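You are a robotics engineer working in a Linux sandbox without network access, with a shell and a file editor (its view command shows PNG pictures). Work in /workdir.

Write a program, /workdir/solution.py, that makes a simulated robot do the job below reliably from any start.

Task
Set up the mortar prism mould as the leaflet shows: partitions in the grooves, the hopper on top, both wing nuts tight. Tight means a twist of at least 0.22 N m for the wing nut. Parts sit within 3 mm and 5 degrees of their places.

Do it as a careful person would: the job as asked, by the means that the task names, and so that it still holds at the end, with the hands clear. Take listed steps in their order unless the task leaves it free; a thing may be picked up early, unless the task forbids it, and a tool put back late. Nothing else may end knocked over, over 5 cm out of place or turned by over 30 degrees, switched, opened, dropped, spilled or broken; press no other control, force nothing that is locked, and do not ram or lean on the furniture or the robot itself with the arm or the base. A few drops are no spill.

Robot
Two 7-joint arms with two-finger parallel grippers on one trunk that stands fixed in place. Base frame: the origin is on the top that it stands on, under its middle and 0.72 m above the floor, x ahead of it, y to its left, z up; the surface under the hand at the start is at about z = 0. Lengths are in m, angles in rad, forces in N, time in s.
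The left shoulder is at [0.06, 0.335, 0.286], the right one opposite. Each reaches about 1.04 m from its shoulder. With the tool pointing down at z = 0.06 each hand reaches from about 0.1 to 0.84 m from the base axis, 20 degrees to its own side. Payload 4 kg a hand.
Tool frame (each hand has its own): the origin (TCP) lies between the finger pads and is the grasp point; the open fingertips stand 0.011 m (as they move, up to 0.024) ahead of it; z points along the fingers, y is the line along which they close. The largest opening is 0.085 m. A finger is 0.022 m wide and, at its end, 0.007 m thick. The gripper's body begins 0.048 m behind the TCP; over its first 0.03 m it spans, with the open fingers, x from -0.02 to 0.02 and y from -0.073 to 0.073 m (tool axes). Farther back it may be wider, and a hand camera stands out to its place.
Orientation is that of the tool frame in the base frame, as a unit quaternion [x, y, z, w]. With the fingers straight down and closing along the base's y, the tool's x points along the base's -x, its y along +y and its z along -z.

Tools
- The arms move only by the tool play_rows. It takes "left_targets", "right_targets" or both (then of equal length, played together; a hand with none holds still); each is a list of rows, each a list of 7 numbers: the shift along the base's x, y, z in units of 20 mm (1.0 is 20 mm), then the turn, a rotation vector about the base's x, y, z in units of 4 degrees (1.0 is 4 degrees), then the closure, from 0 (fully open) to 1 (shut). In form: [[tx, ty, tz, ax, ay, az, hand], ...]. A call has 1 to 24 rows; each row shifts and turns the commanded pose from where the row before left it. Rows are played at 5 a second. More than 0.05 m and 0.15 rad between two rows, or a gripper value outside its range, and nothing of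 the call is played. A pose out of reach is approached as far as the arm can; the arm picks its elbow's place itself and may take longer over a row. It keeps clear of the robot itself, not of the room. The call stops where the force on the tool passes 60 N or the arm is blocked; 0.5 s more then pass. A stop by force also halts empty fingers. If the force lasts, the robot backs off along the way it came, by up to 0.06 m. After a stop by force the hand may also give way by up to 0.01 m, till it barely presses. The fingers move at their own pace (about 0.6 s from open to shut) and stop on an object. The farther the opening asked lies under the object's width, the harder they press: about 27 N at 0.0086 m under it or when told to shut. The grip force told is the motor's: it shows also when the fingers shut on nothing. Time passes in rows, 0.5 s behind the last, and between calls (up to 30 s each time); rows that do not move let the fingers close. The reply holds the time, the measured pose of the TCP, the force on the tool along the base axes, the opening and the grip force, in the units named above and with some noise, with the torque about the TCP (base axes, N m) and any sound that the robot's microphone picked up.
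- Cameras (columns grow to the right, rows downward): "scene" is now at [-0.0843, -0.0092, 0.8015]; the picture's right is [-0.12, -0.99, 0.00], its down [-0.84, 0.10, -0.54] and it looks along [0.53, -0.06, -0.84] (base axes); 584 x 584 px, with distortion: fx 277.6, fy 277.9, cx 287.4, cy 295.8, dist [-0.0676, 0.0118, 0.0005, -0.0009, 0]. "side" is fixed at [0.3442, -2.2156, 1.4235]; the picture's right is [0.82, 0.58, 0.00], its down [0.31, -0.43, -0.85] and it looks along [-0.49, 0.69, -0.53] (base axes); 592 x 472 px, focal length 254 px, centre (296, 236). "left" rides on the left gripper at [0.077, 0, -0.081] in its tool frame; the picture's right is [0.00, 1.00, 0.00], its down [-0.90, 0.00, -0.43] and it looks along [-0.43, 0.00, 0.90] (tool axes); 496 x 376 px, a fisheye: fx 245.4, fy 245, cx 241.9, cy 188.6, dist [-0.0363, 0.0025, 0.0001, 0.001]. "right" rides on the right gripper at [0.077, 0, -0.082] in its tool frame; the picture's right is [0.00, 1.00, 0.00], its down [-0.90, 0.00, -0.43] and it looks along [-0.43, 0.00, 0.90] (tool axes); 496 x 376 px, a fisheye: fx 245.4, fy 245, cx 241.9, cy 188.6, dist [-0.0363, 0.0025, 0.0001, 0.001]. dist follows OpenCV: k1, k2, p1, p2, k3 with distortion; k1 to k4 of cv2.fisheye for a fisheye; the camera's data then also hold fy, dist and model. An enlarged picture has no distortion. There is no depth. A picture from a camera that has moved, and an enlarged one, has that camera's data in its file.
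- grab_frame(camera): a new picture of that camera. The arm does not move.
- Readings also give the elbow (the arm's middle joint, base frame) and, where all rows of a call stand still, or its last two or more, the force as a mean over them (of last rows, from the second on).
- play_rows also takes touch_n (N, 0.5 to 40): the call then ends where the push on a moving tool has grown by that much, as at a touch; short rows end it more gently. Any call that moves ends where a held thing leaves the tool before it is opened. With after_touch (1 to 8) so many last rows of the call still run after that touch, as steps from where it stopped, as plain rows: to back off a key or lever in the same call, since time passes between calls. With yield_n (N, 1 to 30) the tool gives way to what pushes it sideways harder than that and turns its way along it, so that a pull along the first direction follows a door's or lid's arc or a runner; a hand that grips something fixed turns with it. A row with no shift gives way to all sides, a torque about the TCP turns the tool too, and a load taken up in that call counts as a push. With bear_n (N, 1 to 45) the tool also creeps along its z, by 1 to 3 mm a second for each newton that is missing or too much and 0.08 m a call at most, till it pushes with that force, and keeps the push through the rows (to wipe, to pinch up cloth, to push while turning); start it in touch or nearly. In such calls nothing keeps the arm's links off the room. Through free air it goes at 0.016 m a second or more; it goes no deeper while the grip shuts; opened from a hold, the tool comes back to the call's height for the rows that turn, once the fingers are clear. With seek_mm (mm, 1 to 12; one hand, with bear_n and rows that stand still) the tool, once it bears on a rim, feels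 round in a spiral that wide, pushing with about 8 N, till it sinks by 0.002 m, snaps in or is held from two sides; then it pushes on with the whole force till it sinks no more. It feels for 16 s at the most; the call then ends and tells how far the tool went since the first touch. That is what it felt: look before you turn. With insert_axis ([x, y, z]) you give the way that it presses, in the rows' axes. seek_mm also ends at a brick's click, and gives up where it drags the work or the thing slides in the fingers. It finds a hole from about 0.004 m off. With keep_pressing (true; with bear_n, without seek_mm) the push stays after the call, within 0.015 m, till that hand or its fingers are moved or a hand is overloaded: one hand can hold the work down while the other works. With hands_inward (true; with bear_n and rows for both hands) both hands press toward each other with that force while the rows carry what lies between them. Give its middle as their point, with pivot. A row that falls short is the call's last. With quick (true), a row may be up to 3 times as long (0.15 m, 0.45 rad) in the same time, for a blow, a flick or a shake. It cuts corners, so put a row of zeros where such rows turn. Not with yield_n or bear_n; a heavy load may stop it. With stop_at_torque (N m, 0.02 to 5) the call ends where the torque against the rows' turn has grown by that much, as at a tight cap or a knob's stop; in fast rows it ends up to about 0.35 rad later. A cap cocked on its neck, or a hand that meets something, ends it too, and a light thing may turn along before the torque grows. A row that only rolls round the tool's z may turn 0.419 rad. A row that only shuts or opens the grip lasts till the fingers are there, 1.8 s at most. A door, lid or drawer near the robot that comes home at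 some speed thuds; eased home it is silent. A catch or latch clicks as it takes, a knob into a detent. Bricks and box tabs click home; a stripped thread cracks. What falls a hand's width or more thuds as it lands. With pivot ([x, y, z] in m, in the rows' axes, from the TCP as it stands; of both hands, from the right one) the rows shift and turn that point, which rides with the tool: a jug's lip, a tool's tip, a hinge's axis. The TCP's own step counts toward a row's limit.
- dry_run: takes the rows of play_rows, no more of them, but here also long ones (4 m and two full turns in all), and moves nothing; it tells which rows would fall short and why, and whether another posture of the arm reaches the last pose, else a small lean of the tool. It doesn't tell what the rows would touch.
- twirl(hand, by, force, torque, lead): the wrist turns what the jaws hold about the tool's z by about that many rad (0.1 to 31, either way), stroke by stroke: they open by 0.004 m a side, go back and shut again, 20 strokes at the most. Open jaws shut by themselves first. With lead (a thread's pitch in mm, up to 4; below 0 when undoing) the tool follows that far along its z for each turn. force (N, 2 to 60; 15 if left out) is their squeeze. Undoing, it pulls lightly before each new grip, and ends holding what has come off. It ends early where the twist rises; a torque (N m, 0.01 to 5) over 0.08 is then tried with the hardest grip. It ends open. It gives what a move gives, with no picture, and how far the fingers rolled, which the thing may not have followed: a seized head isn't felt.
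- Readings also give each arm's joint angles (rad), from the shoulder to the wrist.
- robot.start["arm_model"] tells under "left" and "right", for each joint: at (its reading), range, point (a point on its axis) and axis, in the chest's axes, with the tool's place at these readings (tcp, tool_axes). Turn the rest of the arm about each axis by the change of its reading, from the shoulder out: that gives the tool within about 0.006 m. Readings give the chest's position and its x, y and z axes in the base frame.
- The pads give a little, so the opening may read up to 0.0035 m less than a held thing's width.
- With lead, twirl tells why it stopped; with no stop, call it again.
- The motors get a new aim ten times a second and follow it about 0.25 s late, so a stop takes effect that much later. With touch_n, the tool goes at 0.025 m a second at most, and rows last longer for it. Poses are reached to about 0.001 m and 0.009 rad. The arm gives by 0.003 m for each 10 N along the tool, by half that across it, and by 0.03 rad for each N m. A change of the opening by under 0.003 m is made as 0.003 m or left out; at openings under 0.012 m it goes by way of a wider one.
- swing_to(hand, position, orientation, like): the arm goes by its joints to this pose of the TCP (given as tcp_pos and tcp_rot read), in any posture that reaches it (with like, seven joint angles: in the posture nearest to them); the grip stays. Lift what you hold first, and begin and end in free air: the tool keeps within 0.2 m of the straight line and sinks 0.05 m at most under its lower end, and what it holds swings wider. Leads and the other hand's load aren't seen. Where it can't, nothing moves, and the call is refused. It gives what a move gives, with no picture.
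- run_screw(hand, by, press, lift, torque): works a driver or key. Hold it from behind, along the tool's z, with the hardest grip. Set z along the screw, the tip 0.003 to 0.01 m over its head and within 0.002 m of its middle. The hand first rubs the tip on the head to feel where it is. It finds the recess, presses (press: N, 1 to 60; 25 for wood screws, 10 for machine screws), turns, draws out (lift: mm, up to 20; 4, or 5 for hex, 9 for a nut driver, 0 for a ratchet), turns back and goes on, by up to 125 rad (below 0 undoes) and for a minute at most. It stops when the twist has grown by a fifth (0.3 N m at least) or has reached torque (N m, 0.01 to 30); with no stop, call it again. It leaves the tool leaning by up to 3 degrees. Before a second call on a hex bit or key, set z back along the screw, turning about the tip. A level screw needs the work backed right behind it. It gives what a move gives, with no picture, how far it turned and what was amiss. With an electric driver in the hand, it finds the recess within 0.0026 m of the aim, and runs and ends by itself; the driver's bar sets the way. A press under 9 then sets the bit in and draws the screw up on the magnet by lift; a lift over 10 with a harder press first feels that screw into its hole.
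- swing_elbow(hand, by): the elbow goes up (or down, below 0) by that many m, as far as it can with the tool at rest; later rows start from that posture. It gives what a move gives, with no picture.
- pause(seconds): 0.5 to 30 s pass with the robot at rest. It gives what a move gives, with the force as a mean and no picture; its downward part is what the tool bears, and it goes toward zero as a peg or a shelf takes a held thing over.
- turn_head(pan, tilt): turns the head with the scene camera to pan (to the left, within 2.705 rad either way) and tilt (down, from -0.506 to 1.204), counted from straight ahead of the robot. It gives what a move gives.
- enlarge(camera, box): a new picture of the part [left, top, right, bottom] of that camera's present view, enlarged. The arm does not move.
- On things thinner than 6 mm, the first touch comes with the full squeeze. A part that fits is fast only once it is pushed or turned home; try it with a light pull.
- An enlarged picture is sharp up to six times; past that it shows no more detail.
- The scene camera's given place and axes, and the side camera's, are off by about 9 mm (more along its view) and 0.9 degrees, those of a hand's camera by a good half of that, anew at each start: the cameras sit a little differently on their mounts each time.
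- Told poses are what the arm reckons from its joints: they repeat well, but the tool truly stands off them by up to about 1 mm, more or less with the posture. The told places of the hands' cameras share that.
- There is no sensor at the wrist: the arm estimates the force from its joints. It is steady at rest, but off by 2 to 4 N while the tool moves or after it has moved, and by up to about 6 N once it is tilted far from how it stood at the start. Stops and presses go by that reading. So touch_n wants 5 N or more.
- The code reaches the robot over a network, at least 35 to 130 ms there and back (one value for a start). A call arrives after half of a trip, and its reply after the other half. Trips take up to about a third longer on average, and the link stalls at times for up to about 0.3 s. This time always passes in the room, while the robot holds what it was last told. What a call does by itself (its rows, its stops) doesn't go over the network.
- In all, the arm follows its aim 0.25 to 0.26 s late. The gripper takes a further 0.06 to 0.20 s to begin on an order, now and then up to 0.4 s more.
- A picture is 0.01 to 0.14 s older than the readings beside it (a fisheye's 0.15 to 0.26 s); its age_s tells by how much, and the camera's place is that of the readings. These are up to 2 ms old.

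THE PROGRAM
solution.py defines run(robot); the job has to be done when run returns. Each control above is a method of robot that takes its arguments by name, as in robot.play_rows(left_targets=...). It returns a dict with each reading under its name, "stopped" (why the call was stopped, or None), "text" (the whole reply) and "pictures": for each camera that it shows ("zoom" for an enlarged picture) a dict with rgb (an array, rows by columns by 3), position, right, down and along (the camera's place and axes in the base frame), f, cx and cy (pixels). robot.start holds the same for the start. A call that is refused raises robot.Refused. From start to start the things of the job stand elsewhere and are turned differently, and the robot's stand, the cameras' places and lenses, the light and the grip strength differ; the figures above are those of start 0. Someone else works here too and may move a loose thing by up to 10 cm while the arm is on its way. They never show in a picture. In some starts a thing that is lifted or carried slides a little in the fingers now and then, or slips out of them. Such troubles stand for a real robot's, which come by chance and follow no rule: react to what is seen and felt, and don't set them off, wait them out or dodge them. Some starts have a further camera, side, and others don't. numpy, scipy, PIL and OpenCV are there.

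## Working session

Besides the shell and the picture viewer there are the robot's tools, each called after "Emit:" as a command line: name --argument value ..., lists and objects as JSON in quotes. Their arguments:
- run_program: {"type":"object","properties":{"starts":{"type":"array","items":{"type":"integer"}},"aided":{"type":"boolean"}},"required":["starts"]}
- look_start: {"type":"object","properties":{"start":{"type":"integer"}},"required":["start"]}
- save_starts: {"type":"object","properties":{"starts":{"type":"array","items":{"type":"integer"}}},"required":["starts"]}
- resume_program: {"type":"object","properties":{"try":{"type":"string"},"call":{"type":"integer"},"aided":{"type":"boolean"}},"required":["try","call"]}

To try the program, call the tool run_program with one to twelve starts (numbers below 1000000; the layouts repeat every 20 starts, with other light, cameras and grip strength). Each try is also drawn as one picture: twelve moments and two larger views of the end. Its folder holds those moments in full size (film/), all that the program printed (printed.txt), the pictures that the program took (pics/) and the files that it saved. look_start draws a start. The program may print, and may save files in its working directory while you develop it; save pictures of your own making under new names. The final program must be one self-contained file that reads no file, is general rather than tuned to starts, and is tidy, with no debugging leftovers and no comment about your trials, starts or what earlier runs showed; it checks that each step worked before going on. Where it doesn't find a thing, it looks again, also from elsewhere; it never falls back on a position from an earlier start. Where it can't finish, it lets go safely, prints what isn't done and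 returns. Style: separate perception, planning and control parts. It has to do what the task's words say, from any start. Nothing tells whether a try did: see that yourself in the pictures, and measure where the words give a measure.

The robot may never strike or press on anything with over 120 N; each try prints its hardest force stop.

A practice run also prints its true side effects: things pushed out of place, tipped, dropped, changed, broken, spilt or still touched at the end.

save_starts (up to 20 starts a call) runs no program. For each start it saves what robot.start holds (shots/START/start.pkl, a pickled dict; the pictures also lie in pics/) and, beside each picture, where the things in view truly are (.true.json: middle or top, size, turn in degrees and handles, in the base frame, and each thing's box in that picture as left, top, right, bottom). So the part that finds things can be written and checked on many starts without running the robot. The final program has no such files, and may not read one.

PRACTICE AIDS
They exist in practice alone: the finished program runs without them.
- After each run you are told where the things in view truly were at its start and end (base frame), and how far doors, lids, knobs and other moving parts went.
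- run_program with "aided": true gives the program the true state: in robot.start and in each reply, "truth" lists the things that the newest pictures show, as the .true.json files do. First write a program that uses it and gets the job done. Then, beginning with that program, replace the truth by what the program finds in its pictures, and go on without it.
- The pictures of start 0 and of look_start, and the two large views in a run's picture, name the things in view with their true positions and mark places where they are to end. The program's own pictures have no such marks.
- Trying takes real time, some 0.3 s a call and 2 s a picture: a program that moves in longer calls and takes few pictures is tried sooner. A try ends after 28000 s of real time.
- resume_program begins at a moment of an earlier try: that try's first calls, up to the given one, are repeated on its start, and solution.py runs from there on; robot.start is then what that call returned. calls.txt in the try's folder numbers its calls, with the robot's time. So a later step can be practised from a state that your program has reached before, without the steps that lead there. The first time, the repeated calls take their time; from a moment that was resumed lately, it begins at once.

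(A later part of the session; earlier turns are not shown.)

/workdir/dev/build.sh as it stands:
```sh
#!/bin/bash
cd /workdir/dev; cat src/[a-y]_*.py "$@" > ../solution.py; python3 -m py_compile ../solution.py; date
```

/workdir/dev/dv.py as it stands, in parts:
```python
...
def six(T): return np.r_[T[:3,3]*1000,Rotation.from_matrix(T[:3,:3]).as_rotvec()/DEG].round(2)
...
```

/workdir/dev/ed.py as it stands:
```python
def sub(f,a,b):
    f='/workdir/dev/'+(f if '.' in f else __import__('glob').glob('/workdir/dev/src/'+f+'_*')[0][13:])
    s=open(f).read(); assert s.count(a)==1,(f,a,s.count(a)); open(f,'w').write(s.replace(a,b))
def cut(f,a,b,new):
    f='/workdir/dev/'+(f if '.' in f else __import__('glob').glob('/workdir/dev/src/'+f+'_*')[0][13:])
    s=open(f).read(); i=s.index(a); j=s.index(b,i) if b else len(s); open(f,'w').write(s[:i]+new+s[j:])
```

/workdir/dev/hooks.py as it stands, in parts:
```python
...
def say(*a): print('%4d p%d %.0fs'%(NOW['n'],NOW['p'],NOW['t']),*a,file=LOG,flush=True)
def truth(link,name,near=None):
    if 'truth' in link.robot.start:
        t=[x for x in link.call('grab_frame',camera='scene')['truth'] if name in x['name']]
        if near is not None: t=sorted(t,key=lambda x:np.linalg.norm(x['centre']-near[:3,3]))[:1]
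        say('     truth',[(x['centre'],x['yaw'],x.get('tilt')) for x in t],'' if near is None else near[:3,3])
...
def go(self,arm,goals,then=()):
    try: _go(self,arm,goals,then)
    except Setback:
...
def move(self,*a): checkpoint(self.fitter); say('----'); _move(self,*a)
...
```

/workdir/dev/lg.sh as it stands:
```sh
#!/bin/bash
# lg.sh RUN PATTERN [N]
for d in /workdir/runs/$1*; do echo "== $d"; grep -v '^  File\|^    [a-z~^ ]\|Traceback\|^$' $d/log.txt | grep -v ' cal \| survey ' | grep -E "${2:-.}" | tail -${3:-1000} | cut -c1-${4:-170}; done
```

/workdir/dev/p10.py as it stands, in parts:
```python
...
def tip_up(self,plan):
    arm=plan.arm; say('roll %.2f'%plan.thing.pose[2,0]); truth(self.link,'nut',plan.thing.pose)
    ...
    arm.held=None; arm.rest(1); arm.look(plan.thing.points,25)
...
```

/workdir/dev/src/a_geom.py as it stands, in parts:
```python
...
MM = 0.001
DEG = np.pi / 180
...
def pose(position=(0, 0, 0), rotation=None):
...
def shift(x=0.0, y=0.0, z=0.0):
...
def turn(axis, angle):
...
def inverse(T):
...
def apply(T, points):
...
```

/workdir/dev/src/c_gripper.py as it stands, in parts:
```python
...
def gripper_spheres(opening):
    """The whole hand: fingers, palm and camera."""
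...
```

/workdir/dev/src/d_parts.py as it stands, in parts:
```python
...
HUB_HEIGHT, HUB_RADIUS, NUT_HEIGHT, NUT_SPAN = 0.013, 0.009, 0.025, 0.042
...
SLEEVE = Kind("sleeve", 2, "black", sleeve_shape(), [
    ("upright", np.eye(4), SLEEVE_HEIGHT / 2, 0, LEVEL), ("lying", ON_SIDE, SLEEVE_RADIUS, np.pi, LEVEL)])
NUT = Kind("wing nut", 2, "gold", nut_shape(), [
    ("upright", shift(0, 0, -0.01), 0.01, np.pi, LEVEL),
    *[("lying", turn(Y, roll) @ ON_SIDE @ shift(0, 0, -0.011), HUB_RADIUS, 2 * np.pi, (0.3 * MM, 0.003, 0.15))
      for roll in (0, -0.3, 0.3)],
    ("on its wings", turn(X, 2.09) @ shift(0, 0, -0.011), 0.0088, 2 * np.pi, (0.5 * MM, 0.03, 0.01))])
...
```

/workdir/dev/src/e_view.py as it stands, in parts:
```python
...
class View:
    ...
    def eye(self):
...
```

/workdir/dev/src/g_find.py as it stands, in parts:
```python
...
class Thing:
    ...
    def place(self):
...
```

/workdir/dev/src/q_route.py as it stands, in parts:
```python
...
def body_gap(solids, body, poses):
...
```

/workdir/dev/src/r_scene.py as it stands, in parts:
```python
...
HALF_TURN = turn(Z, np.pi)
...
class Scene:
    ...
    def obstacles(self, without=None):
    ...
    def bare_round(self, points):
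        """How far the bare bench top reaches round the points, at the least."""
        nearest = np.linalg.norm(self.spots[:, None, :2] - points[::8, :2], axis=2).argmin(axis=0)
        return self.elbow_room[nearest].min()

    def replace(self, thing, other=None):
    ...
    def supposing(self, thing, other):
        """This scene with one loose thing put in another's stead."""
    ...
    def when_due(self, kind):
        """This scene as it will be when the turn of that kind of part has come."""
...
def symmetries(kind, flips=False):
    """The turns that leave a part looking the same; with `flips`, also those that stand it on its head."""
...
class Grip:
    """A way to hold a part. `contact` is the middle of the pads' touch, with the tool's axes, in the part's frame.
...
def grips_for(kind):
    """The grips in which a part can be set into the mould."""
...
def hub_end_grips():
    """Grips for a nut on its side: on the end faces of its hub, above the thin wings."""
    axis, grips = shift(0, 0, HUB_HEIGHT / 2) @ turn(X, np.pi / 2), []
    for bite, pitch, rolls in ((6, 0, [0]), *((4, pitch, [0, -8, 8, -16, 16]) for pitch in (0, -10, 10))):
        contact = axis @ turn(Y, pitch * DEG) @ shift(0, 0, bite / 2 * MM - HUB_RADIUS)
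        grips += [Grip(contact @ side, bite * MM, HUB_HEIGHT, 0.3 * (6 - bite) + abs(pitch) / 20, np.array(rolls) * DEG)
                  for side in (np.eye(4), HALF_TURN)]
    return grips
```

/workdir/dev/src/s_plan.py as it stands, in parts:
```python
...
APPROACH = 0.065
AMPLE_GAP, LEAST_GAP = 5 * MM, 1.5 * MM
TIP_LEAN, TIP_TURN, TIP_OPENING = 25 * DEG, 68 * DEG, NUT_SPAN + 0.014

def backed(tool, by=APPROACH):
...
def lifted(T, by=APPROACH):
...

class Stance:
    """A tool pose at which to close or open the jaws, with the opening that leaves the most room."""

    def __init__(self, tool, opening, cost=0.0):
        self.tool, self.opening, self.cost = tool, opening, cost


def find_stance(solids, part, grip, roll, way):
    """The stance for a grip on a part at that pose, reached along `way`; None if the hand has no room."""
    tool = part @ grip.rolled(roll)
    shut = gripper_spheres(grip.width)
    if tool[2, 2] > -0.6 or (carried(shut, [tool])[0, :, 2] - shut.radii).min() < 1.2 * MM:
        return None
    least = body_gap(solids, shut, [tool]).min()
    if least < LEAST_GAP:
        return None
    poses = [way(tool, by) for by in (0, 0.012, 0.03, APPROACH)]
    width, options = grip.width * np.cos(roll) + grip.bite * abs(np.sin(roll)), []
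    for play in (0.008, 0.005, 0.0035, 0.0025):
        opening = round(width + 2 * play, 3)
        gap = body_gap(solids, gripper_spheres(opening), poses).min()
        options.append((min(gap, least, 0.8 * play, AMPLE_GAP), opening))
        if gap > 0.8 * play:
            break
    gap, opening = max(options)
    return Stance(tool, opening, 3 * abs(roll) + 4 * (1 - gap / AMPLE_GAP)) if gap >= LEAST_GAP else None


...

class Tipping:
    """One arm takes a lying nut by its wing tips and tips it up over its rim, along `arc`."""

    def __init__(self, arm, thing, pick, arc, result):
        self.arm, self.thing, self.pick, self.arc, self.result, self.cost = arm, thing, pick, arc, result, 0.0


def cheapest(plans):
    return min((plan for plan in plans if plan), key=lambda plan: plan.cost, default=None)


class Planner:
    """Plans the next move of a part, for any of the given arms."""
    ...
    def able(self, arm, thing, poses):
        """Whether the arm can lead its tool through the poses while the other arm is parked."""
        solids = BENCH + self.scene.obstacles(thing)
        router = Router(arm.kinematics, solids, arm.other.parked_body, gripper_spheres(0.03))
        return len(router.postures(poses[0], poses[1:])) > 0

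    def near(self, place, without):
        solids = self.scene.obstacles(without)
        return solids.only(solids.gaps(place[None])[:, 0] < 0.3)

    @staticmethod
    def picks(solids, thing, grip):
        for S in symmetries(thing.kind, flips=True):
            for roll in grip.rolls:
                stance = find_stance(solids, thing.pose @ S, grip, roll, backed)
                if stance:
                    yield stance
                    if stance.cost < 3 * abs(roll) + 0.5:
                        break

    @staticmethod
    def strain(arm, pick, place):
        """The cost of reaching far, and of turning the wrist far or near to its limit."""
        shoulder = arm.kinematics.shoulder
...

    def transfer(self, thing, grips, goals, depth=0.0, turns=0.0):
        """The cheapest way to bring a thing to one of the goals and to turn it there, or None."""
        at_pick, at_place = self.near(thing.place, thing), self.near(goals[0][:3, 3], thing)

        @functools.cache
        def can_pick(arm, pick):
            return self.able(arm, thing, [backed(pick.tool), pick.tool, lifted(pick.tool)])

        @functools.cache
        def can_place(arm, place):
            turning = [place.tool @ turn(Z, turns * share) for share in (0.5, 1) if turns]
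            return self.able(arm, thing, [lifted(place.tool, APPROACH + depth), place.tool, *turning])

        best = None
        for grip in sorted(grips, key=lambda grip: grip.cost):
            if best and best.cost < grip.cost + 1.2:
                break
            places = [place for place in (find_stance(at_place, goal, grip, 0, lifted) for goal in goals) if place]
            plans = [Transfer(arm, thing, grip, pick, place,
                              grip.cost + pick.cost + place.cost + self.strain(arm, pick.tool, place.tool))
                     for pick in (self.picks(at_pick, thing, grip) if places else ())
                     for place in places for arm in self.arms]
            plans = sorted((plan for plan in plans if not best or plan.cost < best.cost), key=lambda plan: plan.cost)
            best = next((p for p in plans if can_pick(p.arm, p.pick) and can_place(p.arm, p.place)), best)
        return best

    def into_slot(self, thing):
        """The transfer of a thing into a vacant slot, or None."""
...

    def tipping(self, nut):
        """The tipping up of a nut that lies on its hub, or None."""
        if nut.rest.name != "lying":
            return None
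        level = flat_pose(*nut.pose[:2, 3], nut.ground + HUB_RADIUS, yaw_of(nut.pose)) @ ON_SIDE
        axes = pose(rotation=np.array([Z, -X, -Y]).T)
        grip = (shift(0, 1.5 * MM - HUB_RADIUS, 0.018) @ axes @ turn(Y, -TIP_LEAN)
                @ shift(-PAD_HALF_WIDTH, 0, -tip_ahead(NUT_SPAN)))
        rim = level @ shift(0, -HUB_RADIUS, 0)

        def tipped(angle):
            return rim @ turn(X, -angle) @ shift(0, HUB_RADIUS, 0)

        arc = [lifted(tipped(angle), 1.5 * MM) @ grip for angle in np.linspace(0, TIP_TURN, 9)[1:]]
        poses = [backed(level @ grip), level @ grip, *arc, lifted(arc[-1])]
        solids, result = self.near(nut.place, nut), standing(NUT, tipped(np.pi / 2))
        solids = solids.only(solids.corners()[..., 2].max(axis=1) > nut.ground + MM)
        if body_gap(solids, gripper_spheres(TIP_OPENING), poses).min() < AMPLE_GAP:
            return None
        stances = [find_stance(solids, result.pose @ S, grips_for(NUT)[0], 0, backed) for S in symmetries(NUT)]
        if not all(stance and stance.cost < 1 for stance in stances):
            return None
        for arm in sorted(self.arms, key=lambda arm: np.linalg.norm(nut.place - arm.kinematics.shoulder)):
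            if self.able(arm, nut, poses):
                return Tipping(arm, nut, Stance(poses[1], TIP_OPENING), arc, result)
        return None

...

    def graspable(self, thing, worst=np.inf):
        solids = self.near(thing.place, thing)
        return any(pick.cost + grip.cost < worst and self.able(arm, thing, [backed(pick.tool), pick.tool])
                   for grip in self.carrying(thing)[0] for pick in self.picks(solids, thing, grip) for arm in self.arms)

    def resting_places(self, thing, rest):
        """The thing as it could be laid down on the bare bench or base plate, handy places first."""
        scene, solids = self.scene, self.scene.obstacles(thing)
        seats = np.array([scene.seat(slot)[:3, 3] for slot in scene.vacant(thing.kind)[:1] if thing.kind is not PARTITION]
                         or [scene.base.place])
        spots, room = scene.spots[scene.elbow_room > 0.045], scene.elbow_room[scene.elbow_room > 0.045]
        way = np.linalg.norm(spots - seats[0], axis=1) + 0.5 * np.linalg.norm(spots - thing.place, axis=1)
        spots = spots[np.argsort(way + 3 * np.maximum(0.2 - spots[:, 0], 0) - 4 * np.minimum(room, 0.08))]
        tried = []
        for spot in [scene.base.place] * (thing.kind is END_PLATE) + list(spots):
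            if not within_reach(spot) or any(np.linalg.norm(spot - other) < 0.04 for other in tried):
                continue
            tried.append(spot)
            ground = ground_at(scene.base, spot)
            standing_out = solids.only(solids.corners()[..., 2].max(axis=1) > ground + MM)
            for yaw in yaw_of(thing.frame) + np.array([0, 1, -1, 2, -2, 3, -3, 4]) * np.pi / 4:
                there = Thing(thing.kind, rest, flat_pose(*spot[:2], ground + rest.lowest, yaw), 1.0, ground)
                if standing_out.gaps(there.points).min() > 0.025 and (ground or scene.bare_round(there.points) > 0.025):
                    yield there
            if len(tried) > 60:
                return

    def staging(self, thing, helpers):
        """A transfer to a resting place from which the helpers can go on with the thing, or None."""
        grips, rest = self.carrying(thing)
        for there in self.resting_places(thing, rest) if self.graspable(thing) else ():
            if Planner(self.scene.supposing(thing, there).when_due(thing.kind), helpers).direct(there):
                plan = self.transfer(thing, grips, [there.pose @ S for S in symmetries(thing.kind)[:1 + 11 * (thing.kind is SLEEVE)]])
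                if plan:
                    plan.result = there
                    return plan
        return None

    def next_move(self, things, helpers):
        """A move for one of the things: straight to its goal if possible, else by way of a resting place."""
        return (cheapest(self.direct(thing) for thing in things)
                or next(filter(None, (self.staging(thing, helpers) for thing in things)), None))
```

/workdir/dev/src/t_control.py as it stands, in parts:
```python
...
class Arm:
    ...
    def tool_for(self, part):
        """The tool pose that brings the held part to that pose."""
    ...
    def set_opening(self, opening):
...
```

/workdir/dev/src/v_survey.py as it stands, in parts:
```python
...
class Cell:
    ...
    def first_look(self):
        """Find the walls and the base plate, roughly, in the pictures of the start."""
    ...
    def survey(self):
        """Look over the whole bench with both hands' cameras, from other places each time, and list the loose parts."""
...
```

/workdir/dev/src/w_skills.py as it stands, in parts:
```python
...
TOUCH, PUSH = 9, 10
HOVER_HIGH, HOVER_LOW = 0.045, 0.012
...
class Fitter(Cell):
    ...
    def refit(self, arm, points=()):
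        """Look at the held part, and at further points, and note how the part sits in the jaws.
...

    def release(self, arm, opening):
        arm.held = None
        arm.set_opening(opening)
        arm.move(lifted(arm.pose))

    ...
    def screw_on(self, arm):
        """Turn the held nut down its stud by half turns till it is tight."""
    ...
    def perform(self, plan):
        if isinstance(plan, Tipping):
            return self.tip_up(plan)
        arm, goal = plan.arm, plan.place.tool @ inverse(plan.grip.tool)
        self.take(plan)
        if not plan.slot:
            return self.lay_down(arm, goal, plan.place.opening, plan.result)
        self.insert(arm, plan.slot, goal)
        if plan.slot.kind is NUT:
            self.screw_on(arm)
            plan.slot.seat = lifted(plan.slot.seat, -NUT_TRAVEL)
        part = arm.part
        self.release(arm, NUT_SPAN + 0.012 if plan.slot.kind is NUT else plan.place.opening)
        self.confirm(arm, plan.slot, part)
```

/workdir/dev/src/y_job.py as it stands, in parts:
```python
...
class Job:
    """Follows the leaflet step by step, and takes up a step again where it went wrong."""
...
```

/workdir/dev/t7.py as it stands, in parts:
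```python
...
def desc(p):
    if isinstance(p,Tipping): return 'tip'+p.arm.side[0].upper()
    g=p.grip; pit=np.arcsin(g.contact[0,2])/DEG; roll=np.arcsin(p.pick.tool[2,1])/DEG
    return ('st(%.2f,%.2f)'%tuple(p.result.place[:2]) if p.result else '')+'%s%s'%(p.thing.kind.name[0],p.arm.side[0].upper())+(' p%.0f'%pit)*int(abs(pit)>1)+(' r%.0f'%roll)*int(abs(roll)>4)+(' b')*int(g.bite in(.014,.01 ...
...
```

Emit:
run_program --starts '[2,12]' --aided true

```text
start 2: the program ran to its end; ended at 198 s after 133 calls; force stops 0; side effects: none; picture: runs/037_start2/film.png
truly, at the start (base frame, m): partition plate middle [0.39, 0.392, 0.02], turned 168.0 degrees; partition plate middle [0.518, 0.228, 0.02], turned -91.0 degrees; partition plate middle [0.338, 0.23, 0.025], turned 0.0 degrees; partition plate middle [0.338, 0.186, 0.025], turned 0.0 degrees; grooved end plate middle [0.338, 0.142, 0.025], turned -90.0 degrees; grooved end plate middle [0.338, 0.098, 0.025], turned -90.0 degrees; filling hopper middle [0.352, -0.32, 0.014], turned -3.0 degrees; clamp sleeve middle [0.446, -0.208, 0.013], turned 89.0 degrees; clamp sleeve middle [0.45, -0.09, 0.013], turned 137.0 degrees; wing nut middle [0.462, 0.064, 0.009], turned -98.0 degrees; wing nut middle [0.452, -0.025, 0.009], turned -73.0 degrees; leaflet middle [0.644, -0.101, 0.133], turned -89.0 degrees
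truly, at the end (base frame, m): partition plate middle [0.39, 0.392, 0.02], turned 168.0 degrees; partition plate middle [0.518, 0.228, 0.02], turned -91.0 degrees; partition plate middle [0.338, 0.23, 0.025], turned 0.0 degrees; partition plate middle [0.338, 0.186, 0.025], turned 0.0 degrees; grooved end plate middle [0.338, 0.142, 0.025], turned -90.0 degrees; grooved end plate middle [0.338, 0.098, 0.025], turned -90.0 degrees; filling hopper middle [0.352, -0.32, 0.014], turned -3.0 degrees; clamp sleeve middle [0.446, -0.208, 0.013], turned 89.0 degrees; clamp sleeve middle [0.45, -0.09, 0.013], turned 137.0 degrees; wing nut middle [0.473, 0.086, 0.009], turned -9.0 degrees; wing nut middle [0.49, -0.363, 0.008], turned -5.0 degrees; leaflet middle [0.644, -0.101, 0.133], turned -89.0 degrees; steel roller middle [0.295, -0.555, 0.021], turned -90.0 degrees; steel roller middle [0.295, -0.617, 0.021], turned -90.0 degrees; steel roller middle [0.451, -0.555, 0.021], turned -90.0 degrees; steel roller middle [0.451, -0.617, 0.021], turned -90.0 degrees

start 12: the program ran to its end; ended at 139 s after 90 calls; force stops 0; side effects: none; picture: runs/037_start12/film.png
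truly, at the start (base frame, m): partition plate middle [0.338, 0.418, 0.025], turned 0.0 degrees; partition plate middle [0.332, 0.495, 0.02], turned -163.0 degrees; partition plate middle [0.446, 0.358, 0.02], turned -87.0 degrees; partition plate middle [0.338, 0.286, 0.025], turned 0.0 degrees; grooved end plate middle [0.338, 0.242, 0.025], turned -90.0 degrees; grooved end plate middle [0.338, 0.198, 0.025], turned -90.0 degrees; filling hopper middle [0.308, -0.31, 0.014], turned 2.0 degrees; clamp sleeve middle [0.488, 0.353, 0.013], turned 130.0 degrees; clamp sleeve middle [0.47, -0.034, 0.013], turned 93.0 degrees; wing nut middle [0.491, -0.247, 0.009], turned 81.0 degrees; wing nut middle [0.5, 0.132, 0.009], turned 141.0 degrees; leaflet middle [0.647, 0.058, 0.133], turned -90.0 degrees
truly, at the end (base frame, m): partition plate middle [0.338, 0.418, 0.025], turned 0.0 degrees; partition plate middle [0.332, 0.495, 0.02], turned -163.0 degrees; partition plate middle [0.446, 0.358, 0.02], turned -87.0 degrees; partition plate middle [0.338, 0.286, 0.025], turned 0.0 degrees; grooved end plate middle [0.338, 0.242, 0.025], turned -90.0 degrees; grooved end plate middle [0.338, 0.198, 0.025], turned -90.0 degrees; filling hopper middle [0.308, -0.31, 0.014], turned 2.0 degrees; clamp sleeve middle [0.488, 0.353, 0.013], turned 130.0 degrees; clamp sleeve middle [0.47, -0.034, 0.013], turned 93.0 degrees; wing nut middle [0.49, -0.249, 0.009], turned 81.0 degrees; wing nut middle [0.516, -0.237, 0.009], turned 49.0 degrees; steel roller middle [0.451, -0.455, 0.021], turned -90.0 degrees; steel roller middle [0.295, -0.455, 0.021], turned -90.0 degrees; steel roller middle [0.295, -0.517, 0.021], turned -90.0 degrees; leaflet middle [0.647, 0.058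, 0.133], turned -90.0 degrees
```

```bash
cd /workdir/dev; ./lg.sh 037 . 100 170
```

```text
== /workdir/runs/037_start12
  56 p18 77s ----
  60 p19 96s  see wing nut lying (0.4980 0.1303 0.0090) 141 s0.93 was [ 0.5  2.6  0.2 -0.  -7.  -0.8]
  60 p19 96s PLAN right -> wing nut lying (0.5380 -0.2700 0.0089) 51 s1.00 pitch0 roll-0 bite6 open29 c2.1
  65 p19 105s   grasp w=0.0127
  70 p20 111s   held [-0.7 -0.4 -0.1  2.1 -0.1  0.2] 0.91 75
  74 p20 118s ----
  78 p21 123s  see wing nut lying (0.5408 -0.2655 0.0088) 52 s0.89 was [ 5.2  0.6 -0.1 -0.   2.2  0.3]
  78 p21 123s PLAN Tipping right
  78 p21 123s roll -0.33
  79 p22 123s      truth [([0.542, -0.268, 0.009], 50.0, 90)] [ 0.5322 -0.2587  0.0088]
  86 p22 134s SETBACK Lost('the jaws did not close on the wing nut as planned')
  86 p22 134s ----
  90 p23 139s  see None was wing nut lying (0.4870 -0.2454 0.0087) 83 s0.78
  90 p23 139s SETBACK Lost('the wing nut is not where it was seen')
  90 p23 139s END
== /workdir/runs/037_start2
  60 p18 87s ----
  64 p19 103s  see wing nut lying (0.4535 -0.0248 0.0090) -72 s0.91 was [-0.  -0.1 -0.1  0.  -4.   2.3]
  64 p19 103s PLAN right -> wing nut lying (0.4960 -0.4170 0.0089) 18 s1.00 pitch0 roll-0 bite6 open23 c2.8
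  69 p19 111s   grasp w=0.0128
  74 p20 117s   held [ 0.3 -0.4  0.2  0.3  0.6 -0.7] 0.92 89
  78 p20 123s ----
  82 p21 128s  see wing nut lying (0.4947 -0.4175 0.0088) 18 s0.81 was [-1.4 -0.1 -0.1  0.  -3.   0.3]
  82 p21 128s PLAN Tipping right
  82 p21 128s roll 0.34
  83 p22 128s      truth [([0.495, -0.419, 0.009], 19.0, 90)] [ 0.4913 -0.4071  0.0088]
  90 p22 138s SETBACK Lost('the jaws did not close on the wing nut as planned')
  90 p22 138s ----
  96 p23 148s  see wing nut lying (0.4631 0.0639 0.0090) -98 s0.85 was [ 0.8 -1.  -0.1  0.1 -0.1  1.2]
  96 p23 148s PLAN left -> wing nut lying (0.4750 0.0870 0.0089) -8 s1.00 pitch0 roll-0 bite6 open29 c1.8
 101 p23 156s   grasp w=0.0128
 106 p24 162s   held [-1.7  0.1  0.3  1.6  0.2 -0.2] 0.95 115
 110 p24 168s ----
 114 p25 171s  see wing nut lying (0.4785 0.0867 0.0089) -9 s0.90 was [ 3.5  0.2 -0.   0.1  8.  -0.5]
 119 p26 180s  see wing nut lying (0.4789 0.0856 0.0090) -9 s0.89 was [ 0.6 -1.   0.2 -0.1 -4.6 -0.3]
 119 p26 180s PLAN left -> wing nut lying (0.4750 0.0870 0.0089) -9 s1.00 pitch10 roll-0 bite4 open29 c3.1
 124 p26 187s   grasp w=0.0128
 129 p27 192s   held [-0.2 -0.6  0.6  1.  -0.1 -0.4] 0.92 90
 133 p27 198s END
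```

```bash
cd /workdir/dev; export OMP_NUM_THREADS=1; python3 - <<'E'
from ed import *
sub('s','TIP_LEAN, TIP_TURN, TIP_OPENING = 25 * DEG, 68 * DEG, NUT_SPAN + 0.014','TIPPING_TILT, TIPPING_OPENING = 36 * DEG, HUB_HEIGHT + 5 * MM')
cut('s','class Stance:','def find_stance','''class Stance:
    """A tool pose at which to close or open the jaws, the opening that leaves the most room, and the way out."""

    def __init__(self, tool, opening, way, cost=0.0):
        self.tool, self.opening, self.way, self.cost = tool, opening, way, cost


''')
sub('s','Stance(tool, opening, 3 * abs(roll)','Stance(tool, opening, way, 3 * abs(roll)')
cut('s','class Tipping:','def cheapest','')
sub('s','''    def transfer(self, thing, grips, goals, depth=0.0, turns=0.0):''','''    def placing(self, solids, goal, grip):
        """The stance for setting a part down at the goal, or None.

        A nut that is held by its hub's ends is stood on its rim, so near upright that it rights itself when let go.
        """
        out = -grip.tool[:3, 2]
        if abs(out[2]) > 0.1:
            return find_stance(solids, goal, grip, 0, lifted)
        rim = pose(-HUB_RADIUS * out)
        tool = goal @ rim @ turn(np.cross(out, Z), TIPPING_TILT) @ inverse(rim) @ grip.tool
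        hand, poses = gripper_spheres(TIPPING_OPENING), [tool, backed(tool, 0.02), backed(tool), lifted(tool, 0.02)]
        centres = apply(tool, hand.centres)
        low = centres[centres[:, 2] - hand.radii < CLUTTER_HEIGHT]
        if body_gap(solids, hand, poses).min() < AMPLE_GAP or self.scene.bare_round(low) < 0.015:
            return None
        return Stance(tool, TIPPING_OPENING, backed, 1000 * grip.bite)

    def transfer(self, thing, grips, goals, depth=0.0, turns=0.0):''')
sub('s','AMPLE_GAP, LEAST_GAP = 5 * MM, 1.5 * MM','AMPLE_GAP, LEAST_GAP = 5 * MM, 1.5 * MM\nCLUTTER_HEIGHT = 0.035')
sub('s','''            return self.able(arm, thing, [lifted(place.tool, APPROACH + depth), place.tool, *turning])''','''            return self.able(arm, thing, [lifted(place.tool, APPROACH + depth), place.tool, *turning, place.way(place.tool)])''')
sub('s','(find_stance(at_place, goal, grip, 0, lifted) for goal in goals)','(self.placing(at_place, goal, grip) for goal in goals)')
cut('s','    def tipping(self','    def graspable','''    @staticmethod
    def carrying(thing):
        """The grips in which a thing can be carried to a resting place."""
        return hub_end_grips() if thing.kind is NUT and thing.rest.name != "upright" else grips_for(thing.kind)

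''')
sub('s','self.carrying(thing)[0]','self.carrying(thing)')
sub('s','''    def resting_places(self, thing, rest):
        """The thing as it could be laid down on the bare bench or base plate, handy places first."""
        scene, solids = self.scene, self.scene.obstacles(thing)
''','''    def resting_places(self, thing):
        """The thing as it could stand on the bare bench or base plate, handy places first."""
        scene, solids, rest = self.scene, self.scene.obstacles(thing), thing.kind.rests[0]
''')
cut('s','    def staging(self',None,'''    def staging(self, thing, helpers):
        """A transfer to a resting place from which the helpers can set the thing into its slot, or None."""
        turns = symmetries(thing.kind) if thing.kind is SLEEVE else [np.eye(4)]
        for there in self.resting_places(thing) if self.graspable(thing) else ():
            plan = self.transfer(thing, self.carrying(thing), [there.pose @ S for S in turns])
            if plan and Planner(self.scene.supposing(thing, there).when_due(thing.kind), helpers).into_slot(there):
                plan.result = there
                return plan
        return None

    def next_move(self, things, helpers):
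        """A move for one of the things: straight into a slot if possible, else to a resting place."""
        return (cheapest(self.into_slot(thing) for thing in things)
                or next(filter(None, (self.staging(thing, helpers) for thing in things)), None))
''')
sub('r','''    for bite, pitch, rolls in ((6, 0, [0]), *((4, pitch, [0, -8, 8, -16, 16]) for pitch in (0, -10, 10))):
        contact = axis @ turn(Y, pitch * DEG) @ shift(0, 0, bite / 2 * MM - HUB_RADIUS)
        grips += [Grip(contact @ side, bite * MM, HUB_HEIGHT, 0.3 * (6 - bite) + abs(pitch) / 20, np.array(rolls) * DEG)
                  for side in (np.eye(4), HALF_TURN)]
    return grips''','''    bite, rolls = 4 * MM, np.array([0, -8, 8, -16, 16]) * DEG
    for pitch in (0, -10, 10):
        contact = axis @ turn(Y, pitch * DEG) @ shift(0, 0, bite / 2 - HUB_RADIUS)
        grips += [Grip(contact @ side, bite, HUB_HEIGHT, abs(pitch) / 20, rolls) for side in (np.eye(4), HALF_TURN)]
    return grips''')
sub('s','backed, 1000 * grip.bite)','backed)')
sub('r','points[::8, :2]','points[::1 + len(points) // 40, :2]')
cut('w','    def release','    @staticmethod\n    def feel','''    def release(self, arm, stance):
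        arm.held = None
        arm.set_opening(stance.opening)
        arm.move(stance.way(arm.pose, 0.012), 0.004)
        arm.move(stance.way(arm.pose, APPROACH - 0.012))

    def lay_down(self, arm, goal, stance, result):
        self.go(arm, [arm.tool_for(lifted(goal, HOVER_HIGH))], [arm.tool_for(goal)])
        self.refit(arm)
        if not arm.move(arm.tool_for(lifted(goal, 0.006)), 0.008, touch_n=TOUCH):
            arm.move(arm.tool_for(lifted(goal, -0.001)), 0.002, touch_n=6)
        say('  down',six(arm.pose),arm.force,arm.opening); truth(self.link,arm.held.kind.name,arm.part)
        self.release(arm, stance)
        truth(self.link,result.kind.name,result.pose)
        self.scene.replace(None, result)

''')
sub('w','''        if isinstance(plan, Tipping):
            return self.tip_up(plan)
''','')
sub('w','goal, plan.place.opening, plan.result)','goal, plan.place, plan.result)')
sub('w','''        self.release(arm, NUT_SPAN + 0.012 if plan.slot.kind is NUT else plan.place.opening)''','''        self.release(arm, plan.place)''')
sub('w','''            self.screw_on(arm)
''','''            self.screw_on(arm)
            plan.place.opening = NUT_SPAN + 0.012
''')
sub('t7.py',"    if isinstance(p,Tipping): return 'tip'+p.arm.side[0].upper()\n","")
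E
sed -n 28,60p t7.py; cat both.sh; python3 - <<'E'
from dv import *
g=hub_end_grips()[0]; out=-g.tool[:3,2]; rim=pose(-HUB_RADIUS*out)
for a in (40,36,33,30):
  for o in (.013,.018):
    tool=rim@turn(np.cross(out,Z),a*DEG)@inverse(rim)@g.tool; h=gripper_spheres(o); z=apply(tool,h.centres)[:,2]-h.radii
    print(a,o,'tip',z[h.centres[:,2]>0].min().round(4),'body',z[h.centres[:,2]<-.02].min().round(4))
E
```

```text
    for kind in PARTS:
        while sc.vacant(kind):
            cand=[t for t in sc.things if t.kind is kind]
            p=cheapest(P.direct(t) for t in cand) or next((p for p in (P.staging(t,arms) for t in cand if t.rest.name!='flat') if p),None)
            if not p: out.append('NONE '+kind.name); sc.replace(cand[0]); sl=sc.vacant(kind)[0]; sl.thing=standing(kind,sc.seat(sl)); continue
            out.append(desc(p)); sc.replace(p.thing,p.result)
            if not p.result: p.slot.thing=standing(kind,sc.seat(p.slot))
    print(s,'%.0fs'%(time.time()-t0),'|'.join(out),flush=True)
(python3 $1 0 1 2 3 4 5 6 7 8 9 > /tmp/a.txt 2>&1 &  python3 $1 10 11 12 13 14 15 16 17 18 19 > /tmp/b.txt 2>&1; wait); cat /tmp/a.txt /tmp/b.txt
40 0.013 tip 0.0033 body 0.015
40 0.018 tip 0.0014 body 0.0132
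36 0.013 tip 0.0022 body 0.0104
36 0.018 tip 0.0002 body 0.0084
33 0.013 tip 0.0013 body 0.0068
33 0.018 tip -0.0007 body 0.0048
30 0.013 tip 0.0005 body 0.0011
30 0.018 tip -0.0016 body 0.0011
```

```bash
cd /workdir/dev; export OMP_NUM_THREADS=1; sed -i 's/P.direct(t)/P.into_slot(t)/' t7.py; time bash both.sh t7.py
```

```text
0 12s eL p35|eR p-35|pL|pL|pL|pL p-12|hR|sR|sR|st(0.37,-0.33)wR|wR|st(0.37,-0.33)wR p10 x|wR
1 19s eR p-35|eR p35 c3.7|pL r4|pL p-12|pL p25|pL p-25 r-29 c3.8|hR|sL|sR|st(0.22,-0.33)wR p10 x|wL|st(0.22,-0.33)wR|wL
2 11s eR p-35|eL p-35 r-6|pL r10|pL r-13|pL|pL r-20|hR|sR|sR b|st(0.50,-0.12)wR p-10 r8 x c4.1|wL|st(0.50,-0.12)wR p-10 x|wR
3 21s early st(0.22,-0.33)wR r16|eR p-35 b c3.7|eL p-25 r32 b c7.0|pL|pL p-12|pL|pL p12 r12|hR|sR|sL|wL|st(0.27,-0.33)wR|wL
4 11s eR p-35|eL p-35|pL|pL|pL|pL p-12 r-15|hR|sR|sR|st(0.48,-0.31)wR|wR|st(0.48,-0.31)wR p10 r16 x c4.7|wR
5 16s eR p-35|eR p-35|pL|pL|pL p-12|pL p-25|hR|sR|sR p12|st(0.37,-0.33)wR|wR|st(0.48,-0.29)wR p-10 x|wR
6 15s eR p-35 b c5.6|eL p-25 c5.6|pL|pL p-12 r-4|pL r-10|pL p-25 r-10|hR p-12|sR|sL|st(0.41,-0.27)wR p10 x|wR|NONE wing nut
7 15s eR p-35|eL p-35 b c6.9|pL r8|pL|pL|pL p-12 r7|hR|sR p-12 b|sL p-12 b c3.6|st(0.50,-0.08)wL p-10 r8 x c4.5|wR|st(0.50,-0.16)wR|wR
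8 9s eR p-35|eL p-35 r-5|pL|pL r-6|pL r11|pL r-13|hR|sL|sR|st(0.48,-0.29)wR p10 x|wR|st(0.48,-0.29)wR|wR
9 17s eL p-35|eR p-25 r-12 b c9.9|pL r-4|pL|pL p-12 r5|NONE partition|hL|sL|sL|st(0.39,-0.12)wR|wR|st(0.45,-0.12)wR|wL
10 14s eR p-35|eL p-35|pL|pL|pL r5|pL p-25 r-29 c3.9|hR p-12|sR|sL|st(0.43,-0.31)wR|wR|st(0.43,-0.31)wR p10 r-8 x|wR
11 13s eL p-35|st(0.33,0.11)eL p-12|eR p-35 c4.1|pL|pL|pL r-12|pL r-28 b c6.3|hL|sL|sR|st(0.39,-0.12)wR|wR|st(0.50,0.13)wL p-10 x|wL
12 11s eL p-35|eL p-25 c5.5|pL|pL|pL r6|pL r-20|hR p-12|sL|sR|st(0.50,-0.02)wR|wR|st(0.50,-0.21)wR|wR
13 16s eR p-35|eL p-35|pL|pL|pL|pL p-12|hR|sR|sR|st(0.27,-0.33)wR|wL|st(0.50,-0.14)wR r8 c3.5|wR
14 13s eL p-35|eR p35 c4.1|pL|pL|pL r-20|pR p35 c3.7|hR p-12|sL|sR|st(0.43,-0.23)wR|wR|st(0.52,0.34)wL p-10 x|wL
15 12s eL p-35|eR p-35 c4.1|pL|pL p-12|pL r5|pL r-10|hR p-12|sR|sL|st(0.45,-0.31)wR p-10 r8 x|wR|st(0.45,-0.31)wR|wR
16 14s eR p-35|eL p-35 r35 c5.2|pL|pL|pL|pL r8|hR p-12|sR|sL|st(0.43,-0.33)wR|wR|st(0.43,-0.33)wR r16|wR
17 9s eL p-35|eL p-35|pL r4|pL p-12|pL|pL p-12|hR|sR|sL|st(0.39,-0.27)wL p10 x c3.7|wR|st(0.50,0.02)wL p-10 r-15 x c3.8|wL
18 11s eL p-35|st(0.33,0.11)eL|eR p-35 c4.1|pL|pL|pL p35|NONE partition|hR p-12|sL|sL|st(0.45,-0.10)wL p-10 x c3.7|wR|st(0.50,0.21)wL|wL
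19 8s eL p-35|eL p35 c3.7|pL|pL|pL|pL p-12|hR|sL|sL|wL|st(0.39,-0.12)wR|wR
real	2m25.900s
user	4m23.190s
sys	0m2.394s
```

```bash
cd /workdir/dev; cat > p10.py <<'E'
LIMIT=330
def jrun(self):
    self.fitter.first_look(); self.fitter.survey()
    for nut in [t for t in self.scene.things if t.kind is NUT and t.rest.name!='upright']:
        try:
            self.move([nut],self.aside)
        except Setback as e: say('SETBACK',repr(e))
Job.run=jrun
E
./build.sh hooks.py p10.py
```

```text
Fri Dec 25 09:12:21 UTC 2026
```

Emit:
run_program --starts '[2,12,7,17]' --aided true

```text
start 2: the program ran to its end; ended at 157 s after 96 calls; force stops 0; side effects: none; picture: runs/038_start2/film.png
truly, at the start (base frame, m): partition plate middle [0.39, 0.392, 0.02], turned 168.0 degrees; partition plate middle [0.518, 0.228, 0.02], turned -91.0 degrees; partition plate middle [0.338, 0.23, 0.025], turned 0.0 degrees; partition plate middle [0.338, 0.186, 0.025], turned 0.0 degrees; grooved end plate middle [0.338, 0.142, 0.025], turned -90.0 degrees; grooved end plate middle [0.338, 0.098, 0.025], turned -90.0 degrees; filling hopper middle [0.352, -0.32, 0.014], turned -3.0 degrees; clamp sleeve middle [0.446, -0.208, 0.013], turned 89.0 degrees; clamp sleeve middle [0.45, -0.09, 0.013], turned 137.0 degrees; wing nut middle [0.462, 0.064, 0.009], turned -98.0 degrees; wing nut middle [0.452, -0.025, 0.009], turned -73.0 degrees; leaflet middle [0.644, -0.101, 0.133], turned -89.0 degrees
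truly, at the end (base frame, m): partition plate middle [0.39, 0.392, 0.02], turned 168.0 degrees; partition plate middle [0.518, 0.228, 0.02], turned -91.0 degrees; partition plate middle [0.338, 0.23, 0.025], turned 0.0 degrees; partition plate middle [0.338, 0.186, 0.025], turned 0.0 degrees; grooved end plate middle [0.338, 0.142, 0.025], turned -90.0 degrees; grooved end plate middle [0.338, 0.098, 0.025], turned -90.0 degrees; filling hopper middle [0.352, -0.32, 0.014], turned -3.0 degrees; clamp sleeve middle [0.446, -0.208, 0.013], turned 89.0 degrees; clamp sleeve middle [0.45, -0.09, 0.013], turned 137.0 degrees; wing nut middle [0.468, -0.034, 0.009], turned 12.0 degrees; wing nut middle [0.495, -0.122, 0.013], turned 21.0 degrees; leaflet middle [0.644, -0.101, 0.133], turned -89.0 degrees; steel roller middle [0.295, -0.555, 0.021], turned -90.0 degrees; steel roller middle [0.295, -0.617, 0.021], turned -90.0 degrees; steel roller middle [0.451, -0.555, 0.021], turned -90.0 degrees; steel roller middle [0.451, -0.617, 0.021], turned -90.0 degrees

start 12: the program ran to its end; ended at 156 s after 102 calls; force stops 0; side effects: none; picture: runs/038_start12/film.png
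truly, at the start (base frame, m): partition plate middle [0.338, 0.418, 0.025], turned 0.0 degrees; partition plate middle [0.332, 0.495, 0.02], turned -163.0 degrees; partition plate middle [0.446, 0.358, 0.02], turned -87.0 degrees; partition plate middle [0.338, 0.286, 0.025], turned 0.0 degrees; grooved end plate middle [0.338, 0.242, 0.025], turned -90.0 degrees; grooved end plate middle [0.338, 0.198, 0.025], turned -90.0 degrees; filling hopper middle [0.308, -0.31, 0.014], turned 2.0 degrees; clamp sleeve middle [0.488, 0.353, 0.013], turned 130.0 degrees; clamp sleeve middle [0.47, -0.034, 0.013], turned 93.0 degrees; wing nut middle [0.491, -0.247, 0.009], turned 81.0 degrees; wing nut middle [0.5, 0.132, 0.009], turned 141.0 degrees; leaflet middle [0.647, 0.058, 0.133], turned -90.0 degrees
truly, at the end (base frame, m): partition plate middle [0.338, 0.418, 0.025], turned 0.0 degrees; partition plate middle [0.332, 0.495, 0.02], turned -163.0 degrees; partition plate middle [0.446, 0.358, 0.02], turned -87.0 degrees; partition plate middle [0.338, 0.286, 0.025], turned 0.0 degrees; grooved end plate middle [0.338, 0.242, 0.025], turned -90.0 degrees; grooved end plate middle [0.338, 0.198, 0.025], turned -90.0 degrees; filling hopper middle [0.308, -0.31, 0.014], turned 2.0 degrees; clamp sleeve middle [0.488, 0.353, 0.013], turned 130.0 degrees; clamp sleeve middle [0.47, -0.034, 0.013], turned 93.0 degrees; wing nut middle [0.454, -0.248, 0.009], turned 17.0 degrees; wing nut middle [0.495, 0.025, 0.013], turned 10.0 degrees; leaflet middle [0.647, 0.058, 0.133], turned -90.0 degrees; steel roller middle [0.451, -0.455, 0.021], turned -90.0 degrees; steel roller middle [0.295, -0.455, 0.021], turned -90.0 degrees; steel roller middle [0.451, -0.517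, 0.021], turned -90.0 degrees; steel roller middle [0.295, -0.517, 0.021], turned -90.0 degrees

start 7: the program ran to its end; ended at 146 s after 100 calls; force stops 0; side effects: none; picture: runs/038_start7/film.png
truly, at the start (base frame, m): partition plate middle [0.461, 0.363, 0.02], turned -26.0 degrees; partition plate middle [0.508, 0.176, 0.02], turned -102.0 degrees; partition plate middle [0.34, 0.252, 0.025], turned -4.0 degrees; partition plate middle [0.29, 0.167, 0.025], turned -177.0 degrees; grooved end plate middle [0.338, 0.142, 0.025], turned -90.0 degrees; grooved end plate middle [0.338, 0.098, 0.025], turned -90.0 degrees; filling hopper middle [0.372, -0.408, 0.014], turned -10.0 degrees; clamp sleeve middle [0.444, 0.005, 0.013], turned -44.0 degrees; clamp sleeve middle [0.446, -0.079, 0.013], turned 174.0 degrees; wing nut middle [0.519, -0.047, 0.009], turned -90.0 degrees; wing nut middle [0.502, -0.15, 0.009], turned -14.0 degrees; leaflet middle [0.649, -0.055, 0.133], turned -89.0 degrees
truly, at the end (base frame, m): partition plate middle [0.461, 0.363, 0.02], turned -26.0 degrees; partition plate middle [0.508, 0.176, 0.02], turned -102.0 degrees; partition plate middle [0.34, 0.252, 0.025], turned -4.0 degrees; partition plate middle [0.29, 0.167, 0.025], turned -177.0 degrees; grooved end plate middle [0.338, 0.142, 0.025], turned -90.0 degrees; grooved end plate middle [0.338, 0.098, 0.025], turned -90.0 degrees; filling hopper middle [0.372, -0.408, 0.014], turned -10.0 degrees; clamp sleeve middle [0.444, 0.005, 0.013], turned -44.0 degrees; clamp sleeve middle [0.446, -0.079, 0.013], turned 174.0 degrees; wing nut middle [0.5, -0.205, 0.013], turned -177.0 degrees; wing nut middle [0.496, -0.121, 0.013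], turned -11.0 degrees; leaflet middle [0.649, -0.055, 0.133], turned -89.0 degrees

start 17: the program ran to its end; ended at 188 s after 100 calls; force stops 0; side effects: none; picture: runs/038_start17/film.png
truly, at the start (base frame, m): partition plate middle [0.51, 0.283, 0.02], turned 101.0 degrees; partition plate middle [0.338, 0.324, 0.025], turned 0.0 degrees; partition plate middle [0.418, 0.428, 0.02], turned -30.0 degrees; partition plate middle [0.3, 0.261, 0.025], turned -179.0 degrees; grooved end plate middle [0.338, 0.192, 0.025], turned -90.0 degrees; grooved end plate middle [0.338, 0.148, 0.025], turned -90.0 degrees; filling hopper middle [0.35, -0.35, 0.014], turned -171.0 degrees; clamp sleeve middle [0.508, 0.167, 0.013], turned -65.0 degrees; clamp sleeve middle [0.489, -0.011, 0.013], turned -70.0 degrees; wing nut middle [0.455, 0.071, 0.009], turned 21.0 degrees; wing nut middle [0.459, -0.101, 0.009], turned -28.0 degrees; leaflet middle [0.647, 0.047, 0.133], turned -91.0 degrees
truly, at the end (base frame, m): partition plate middle [0.51, 0.283, 0.02], turned 101.0 degrees; partition plate middle [0.338, 0.324, 0.025], turned 0.0 degrees; partition plate middle [0.418, 0.428, 0.02], turned -30.0 degrees; partition plate middle [0.3, 0.261, 0.025], turned -179.0 degrees; grooved end plate middle [0.338, 0.192, 0.025], turned -90.0 degrees; grooved end plate middle [0.338, 0.148, 0.025], turned -90.0 degrees; filling hopper middle [0.35, -0.35, 0.014], turned -171.0 degrees; clamp sleeve middle [0.508, 0.167, 0.013], turned -65.0 degrees; clamp sleeve middle [0.489, -0.011, 0.013], turned -70.0 degrees; wing nut middle [0.495, -0.06, 0.013], turned 153.0 degrees; wing nut middle [0.496, -0.247, 0.013], turned 15.0 degrees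; leaflet middle [0.647, 0.047, 0.133], turned -91.0 degrees; steel roller middle [0.451, -0.505, 0.021], turned -90.0 degrees; steel roller middle [0.295, -0.505, 0.021], turned -90.0 degrees
```

```bash
cd /workdir/dev; ./lg.sh 038 . 100 170
```

```text
== /workdir/runs/038_start12
  56 p18 74s ----
  60 p19 91s  see wing nut lying (0.4987 0.1315 0.0090) 141 s0.90 was [  0.5   1.2   0.3   1.  -15.4  -1.2]
  60 p19 91s PLAN left -> wing nut upright (0.4960 0.0240 0.0100) 6 s1.00 pitch0 roll0 bite4 open29 c2.1
  65 p19 100s   grasp w=0.0127
  71 p20 111s   held [-0.6 -0.1  0.2  2.1  0.6 -0.4] 0.96 119
  73 p20 115s   down [494.3  43.   26.6  -7.8 155.4 -83.4] [-1.1 -0.9  1.9] 0.0127
  74 p21 115s      truth [([0.496, 0.015, 0.015], 8.0, 33)] [0.4962 0.0219 0.005 ]
  78 p22 119s      truth [([0.495, 0.025, 0.013], 10.0, 0)] [0.496 0.024 0.   ]
  78 p22 119s ----
  85 p23 133s  see wing nut lying (0.4882 -0.2456 0.0090) 81 s0.93 was [-0.4 -0.8  0.3  0.1  6.4 -0.8]
  85 p23 133s PLAN right -> wing nut upright (0.4540 -0.2280 0.0100) -9 s1.00 pitch10 roll-0 bite4 open29 c2.1
  90 p23 142s   grasp w=0.0132
  95 p24 148s   held [-0.5 -0.6  0.1 -3.3  0.2  1.6] 0.85 135
  97 p24 152s   down [ 455.5 -209.7   28.4  129.3   -0.7   -1. ] [-0.8 -0.8  1.5] 0.0132
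  98 p25 152s      truth [([0.456, -0.235, 0.015], -8.0, 39)] [ 0.4544 -0.2288  0.0045]
 102 p26 156s      truth [([0.454, -0.248, 0.009], 17.0, 90)] [ 0.454 -0.228  0.   ]
 102 p26 156s END
== /workdir/runs/038_start17
  44 p13 106s   swing 1 left [ 0.3328 -0.0415  0.1898] [ 0.6  0.5 -0.6  1.6  0.3  1.1 -2.8]
  58 p18 121s ----
  62 p19 138s  see wing nut lying (0.4593 -0.0992 0.0090) -28 s0.94 was [-1.3  0.3  0.1 -0.8  9.5  1. ]
  62 p19 138s PLAN right -> wing nut upright (0.4960 -0.2490 0.0100) 17 s1.00 pitch0 roll0 bite4 open29 c1.6
  67 p19 146s   grasp w=0.0127
  72 p20 152s   held [-0.2 -0.2  0.   1.9 -0.3 -0.3] 0.92 116
  74 p20 155s   down [ 490.4 -229.9   26.9  122.7   19.1   10.1] [3.4 4.  2.2] 0.0127
  75 p21 155s      truth [([0.499, -0.257, 0.015], 15.0, 33)] [ 0.4965 -0.25    0.005 ]
  79 p22 158s      truth [([0.496, -0.247, 0.013], 15.0, 0)] [ 0.496 -0.249  0.   ]
  79 p22 158s ----
  83 p23 165s  see wing nut lying (0.4538 0.0730 0.0089) 21 s0.85 was [ 0.9  2.6 -0.2 -0.6 11.6 -8.3]
  83 p23 165s PLAN right -> wing nut upright (0.4960 -0.0600 0.0100) 156 s1.00 pitch0 roll-16 bite4 open30 c3.1
  88 p23 173s   grasp w=0.0132
  93 p24 181s   held [-1.2 -0.2  0.8 -2.9 -0.1  2.5] 0.94 85
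  95 p24 185s   down [486.1 -75.   27.6  33.6 148.2  69.6] [-0.4 -0.1 -0.5] 0.0132
  96 p25 185s      truth [([0.498, -0.052, 0.015], 154.0, 32)] [ 0.4964 -0.0585  0.0045]
 100 p26 188s      truth [([0.495, -0.06, 0.013], 153.0, 0)] [ 0.496 -0.06   0.   ]
 100 p26 188s END
== /workdir/runs/038_start2
  60 p18 87s ----
  64 p19 105s  see wing nut lying (0.4536 -0.0253 0.0089) -73 s0.85 was [ 0.3 -0.3 -0.1 -1.5 22.1  1.9]
  64 p19 105s PLAN right -> wing nut upright (0.4960 -0.1230 0.0100) 17 s1.00 pitch-10 roll-0 bite4 open29 c2.6
  69 p19 114s   grasp w=0.0128
  74 p20 121s   held [ 0.2 -0.1  0.4  1.5 -0.7  1.5] 0.89 131
  76 p20 125s   down [ 494.  -103.4   27.3   -9.8  156.7  -83.4] [-0.5 -0.2  1.1] 0.0128
  77 p21 125s      truth [([0.496, -0.131, 0.015], 19.0, 35)] [ 0.4963 -0.1244  0.0057]
  81 p22 128s      truth [([0.495, -0.122, 0.013], 21.0, 0)] [ 0.496 -0.123  0.   ]
  81 p22 128s ----
  88 p23 142s  see wing nut lying (0.4625 0.0634 0.0090) -98 s0.93 was [  1.4  -1.5   0.4  -0.9 -11.3   0.4]
  88 p23 142s PLAN left -> wing nut upright (0.4960 -0.0390 0.0100) -8 s1.00 pitch10 roll-0 bite4 open29 c3.2
  93 p23 151s   grasp w=0.0128
  96 p23 157s   ! play_rows stopped in row 15 (left hand): the held thing left the tool; the commanded pose is now the measured one
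  96 p23 157s SETBACK Lost('the wing nut slipped out of the jaws')
  96 p23 157s END
== /workdir/runs/038_start7
  57 p18 74s ----
  61 p19 93s  see wing nut lying (0.5208 -0.0465 0.0089) -89 s0.86 was [ 0.9 -1.  -0.5  0.   5.7 -0.2]
  61 p19 93s PLAN right -> wing nut upright (0.4960 -0.2070 0.0100) -179 s1.00 pitch-10 roll8 bite4 open29 c2.8
  66 p19 102s   grasp w=0.0132
  71 p20 108s   held [ 4.2  0.4  0.3 -2.3  2.5 -3.5] 0.77 103
  73 p20 112s   down [ 499.4 -224.5   27.5 -128.    10.4    0.1] [-0.3 -2.7 -0.2] 0.0132
  74 p21 112s      truth [([0.499, -0.198, 0.015], 170.0, 32)] [ 0.4963 -0.2056  0.0053]
  78 p22 116s      truth [([0.5, -0.205, 0.013], -177.0, 0)] [ 0.496 -0.207  0.   ]
  78 p22 116s ----
  83 p23 125s  see wing nut lying (0.5023 -0.1492 0.0090) -14 s0.94 was [-1.3 -2.   0.  -0.2 -2.2  1.2]
  83 p23 125s PLAN right -> wing nut upright (0.4960 -0.1230 0.0100) -14 s1.00 pitch10 roll-0 bite4 open29 c2.5
  88 p23 133s   grasp w=0.0127
  93 p24 138s   held [-0.3 -0.4  0.7  2.1  0.2  0.7] 0.96 95
  95 p24 142s   down [ 498.2 -102.9   26.8   -5.1 -156.2   84.1] [0.3 0.7 2.1] 0.0127
  96 p25 142s      truth [([0.496, -0.131, 0.015], -10.0, 34)] [ 0.496  -0.1245  0.0056]
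 100 p26 146s      truth [([0.496, -0.121, 0.013], -11.0, 0)] [ 0.496 -0.123  0.   ]
 100 p26 146s END
```

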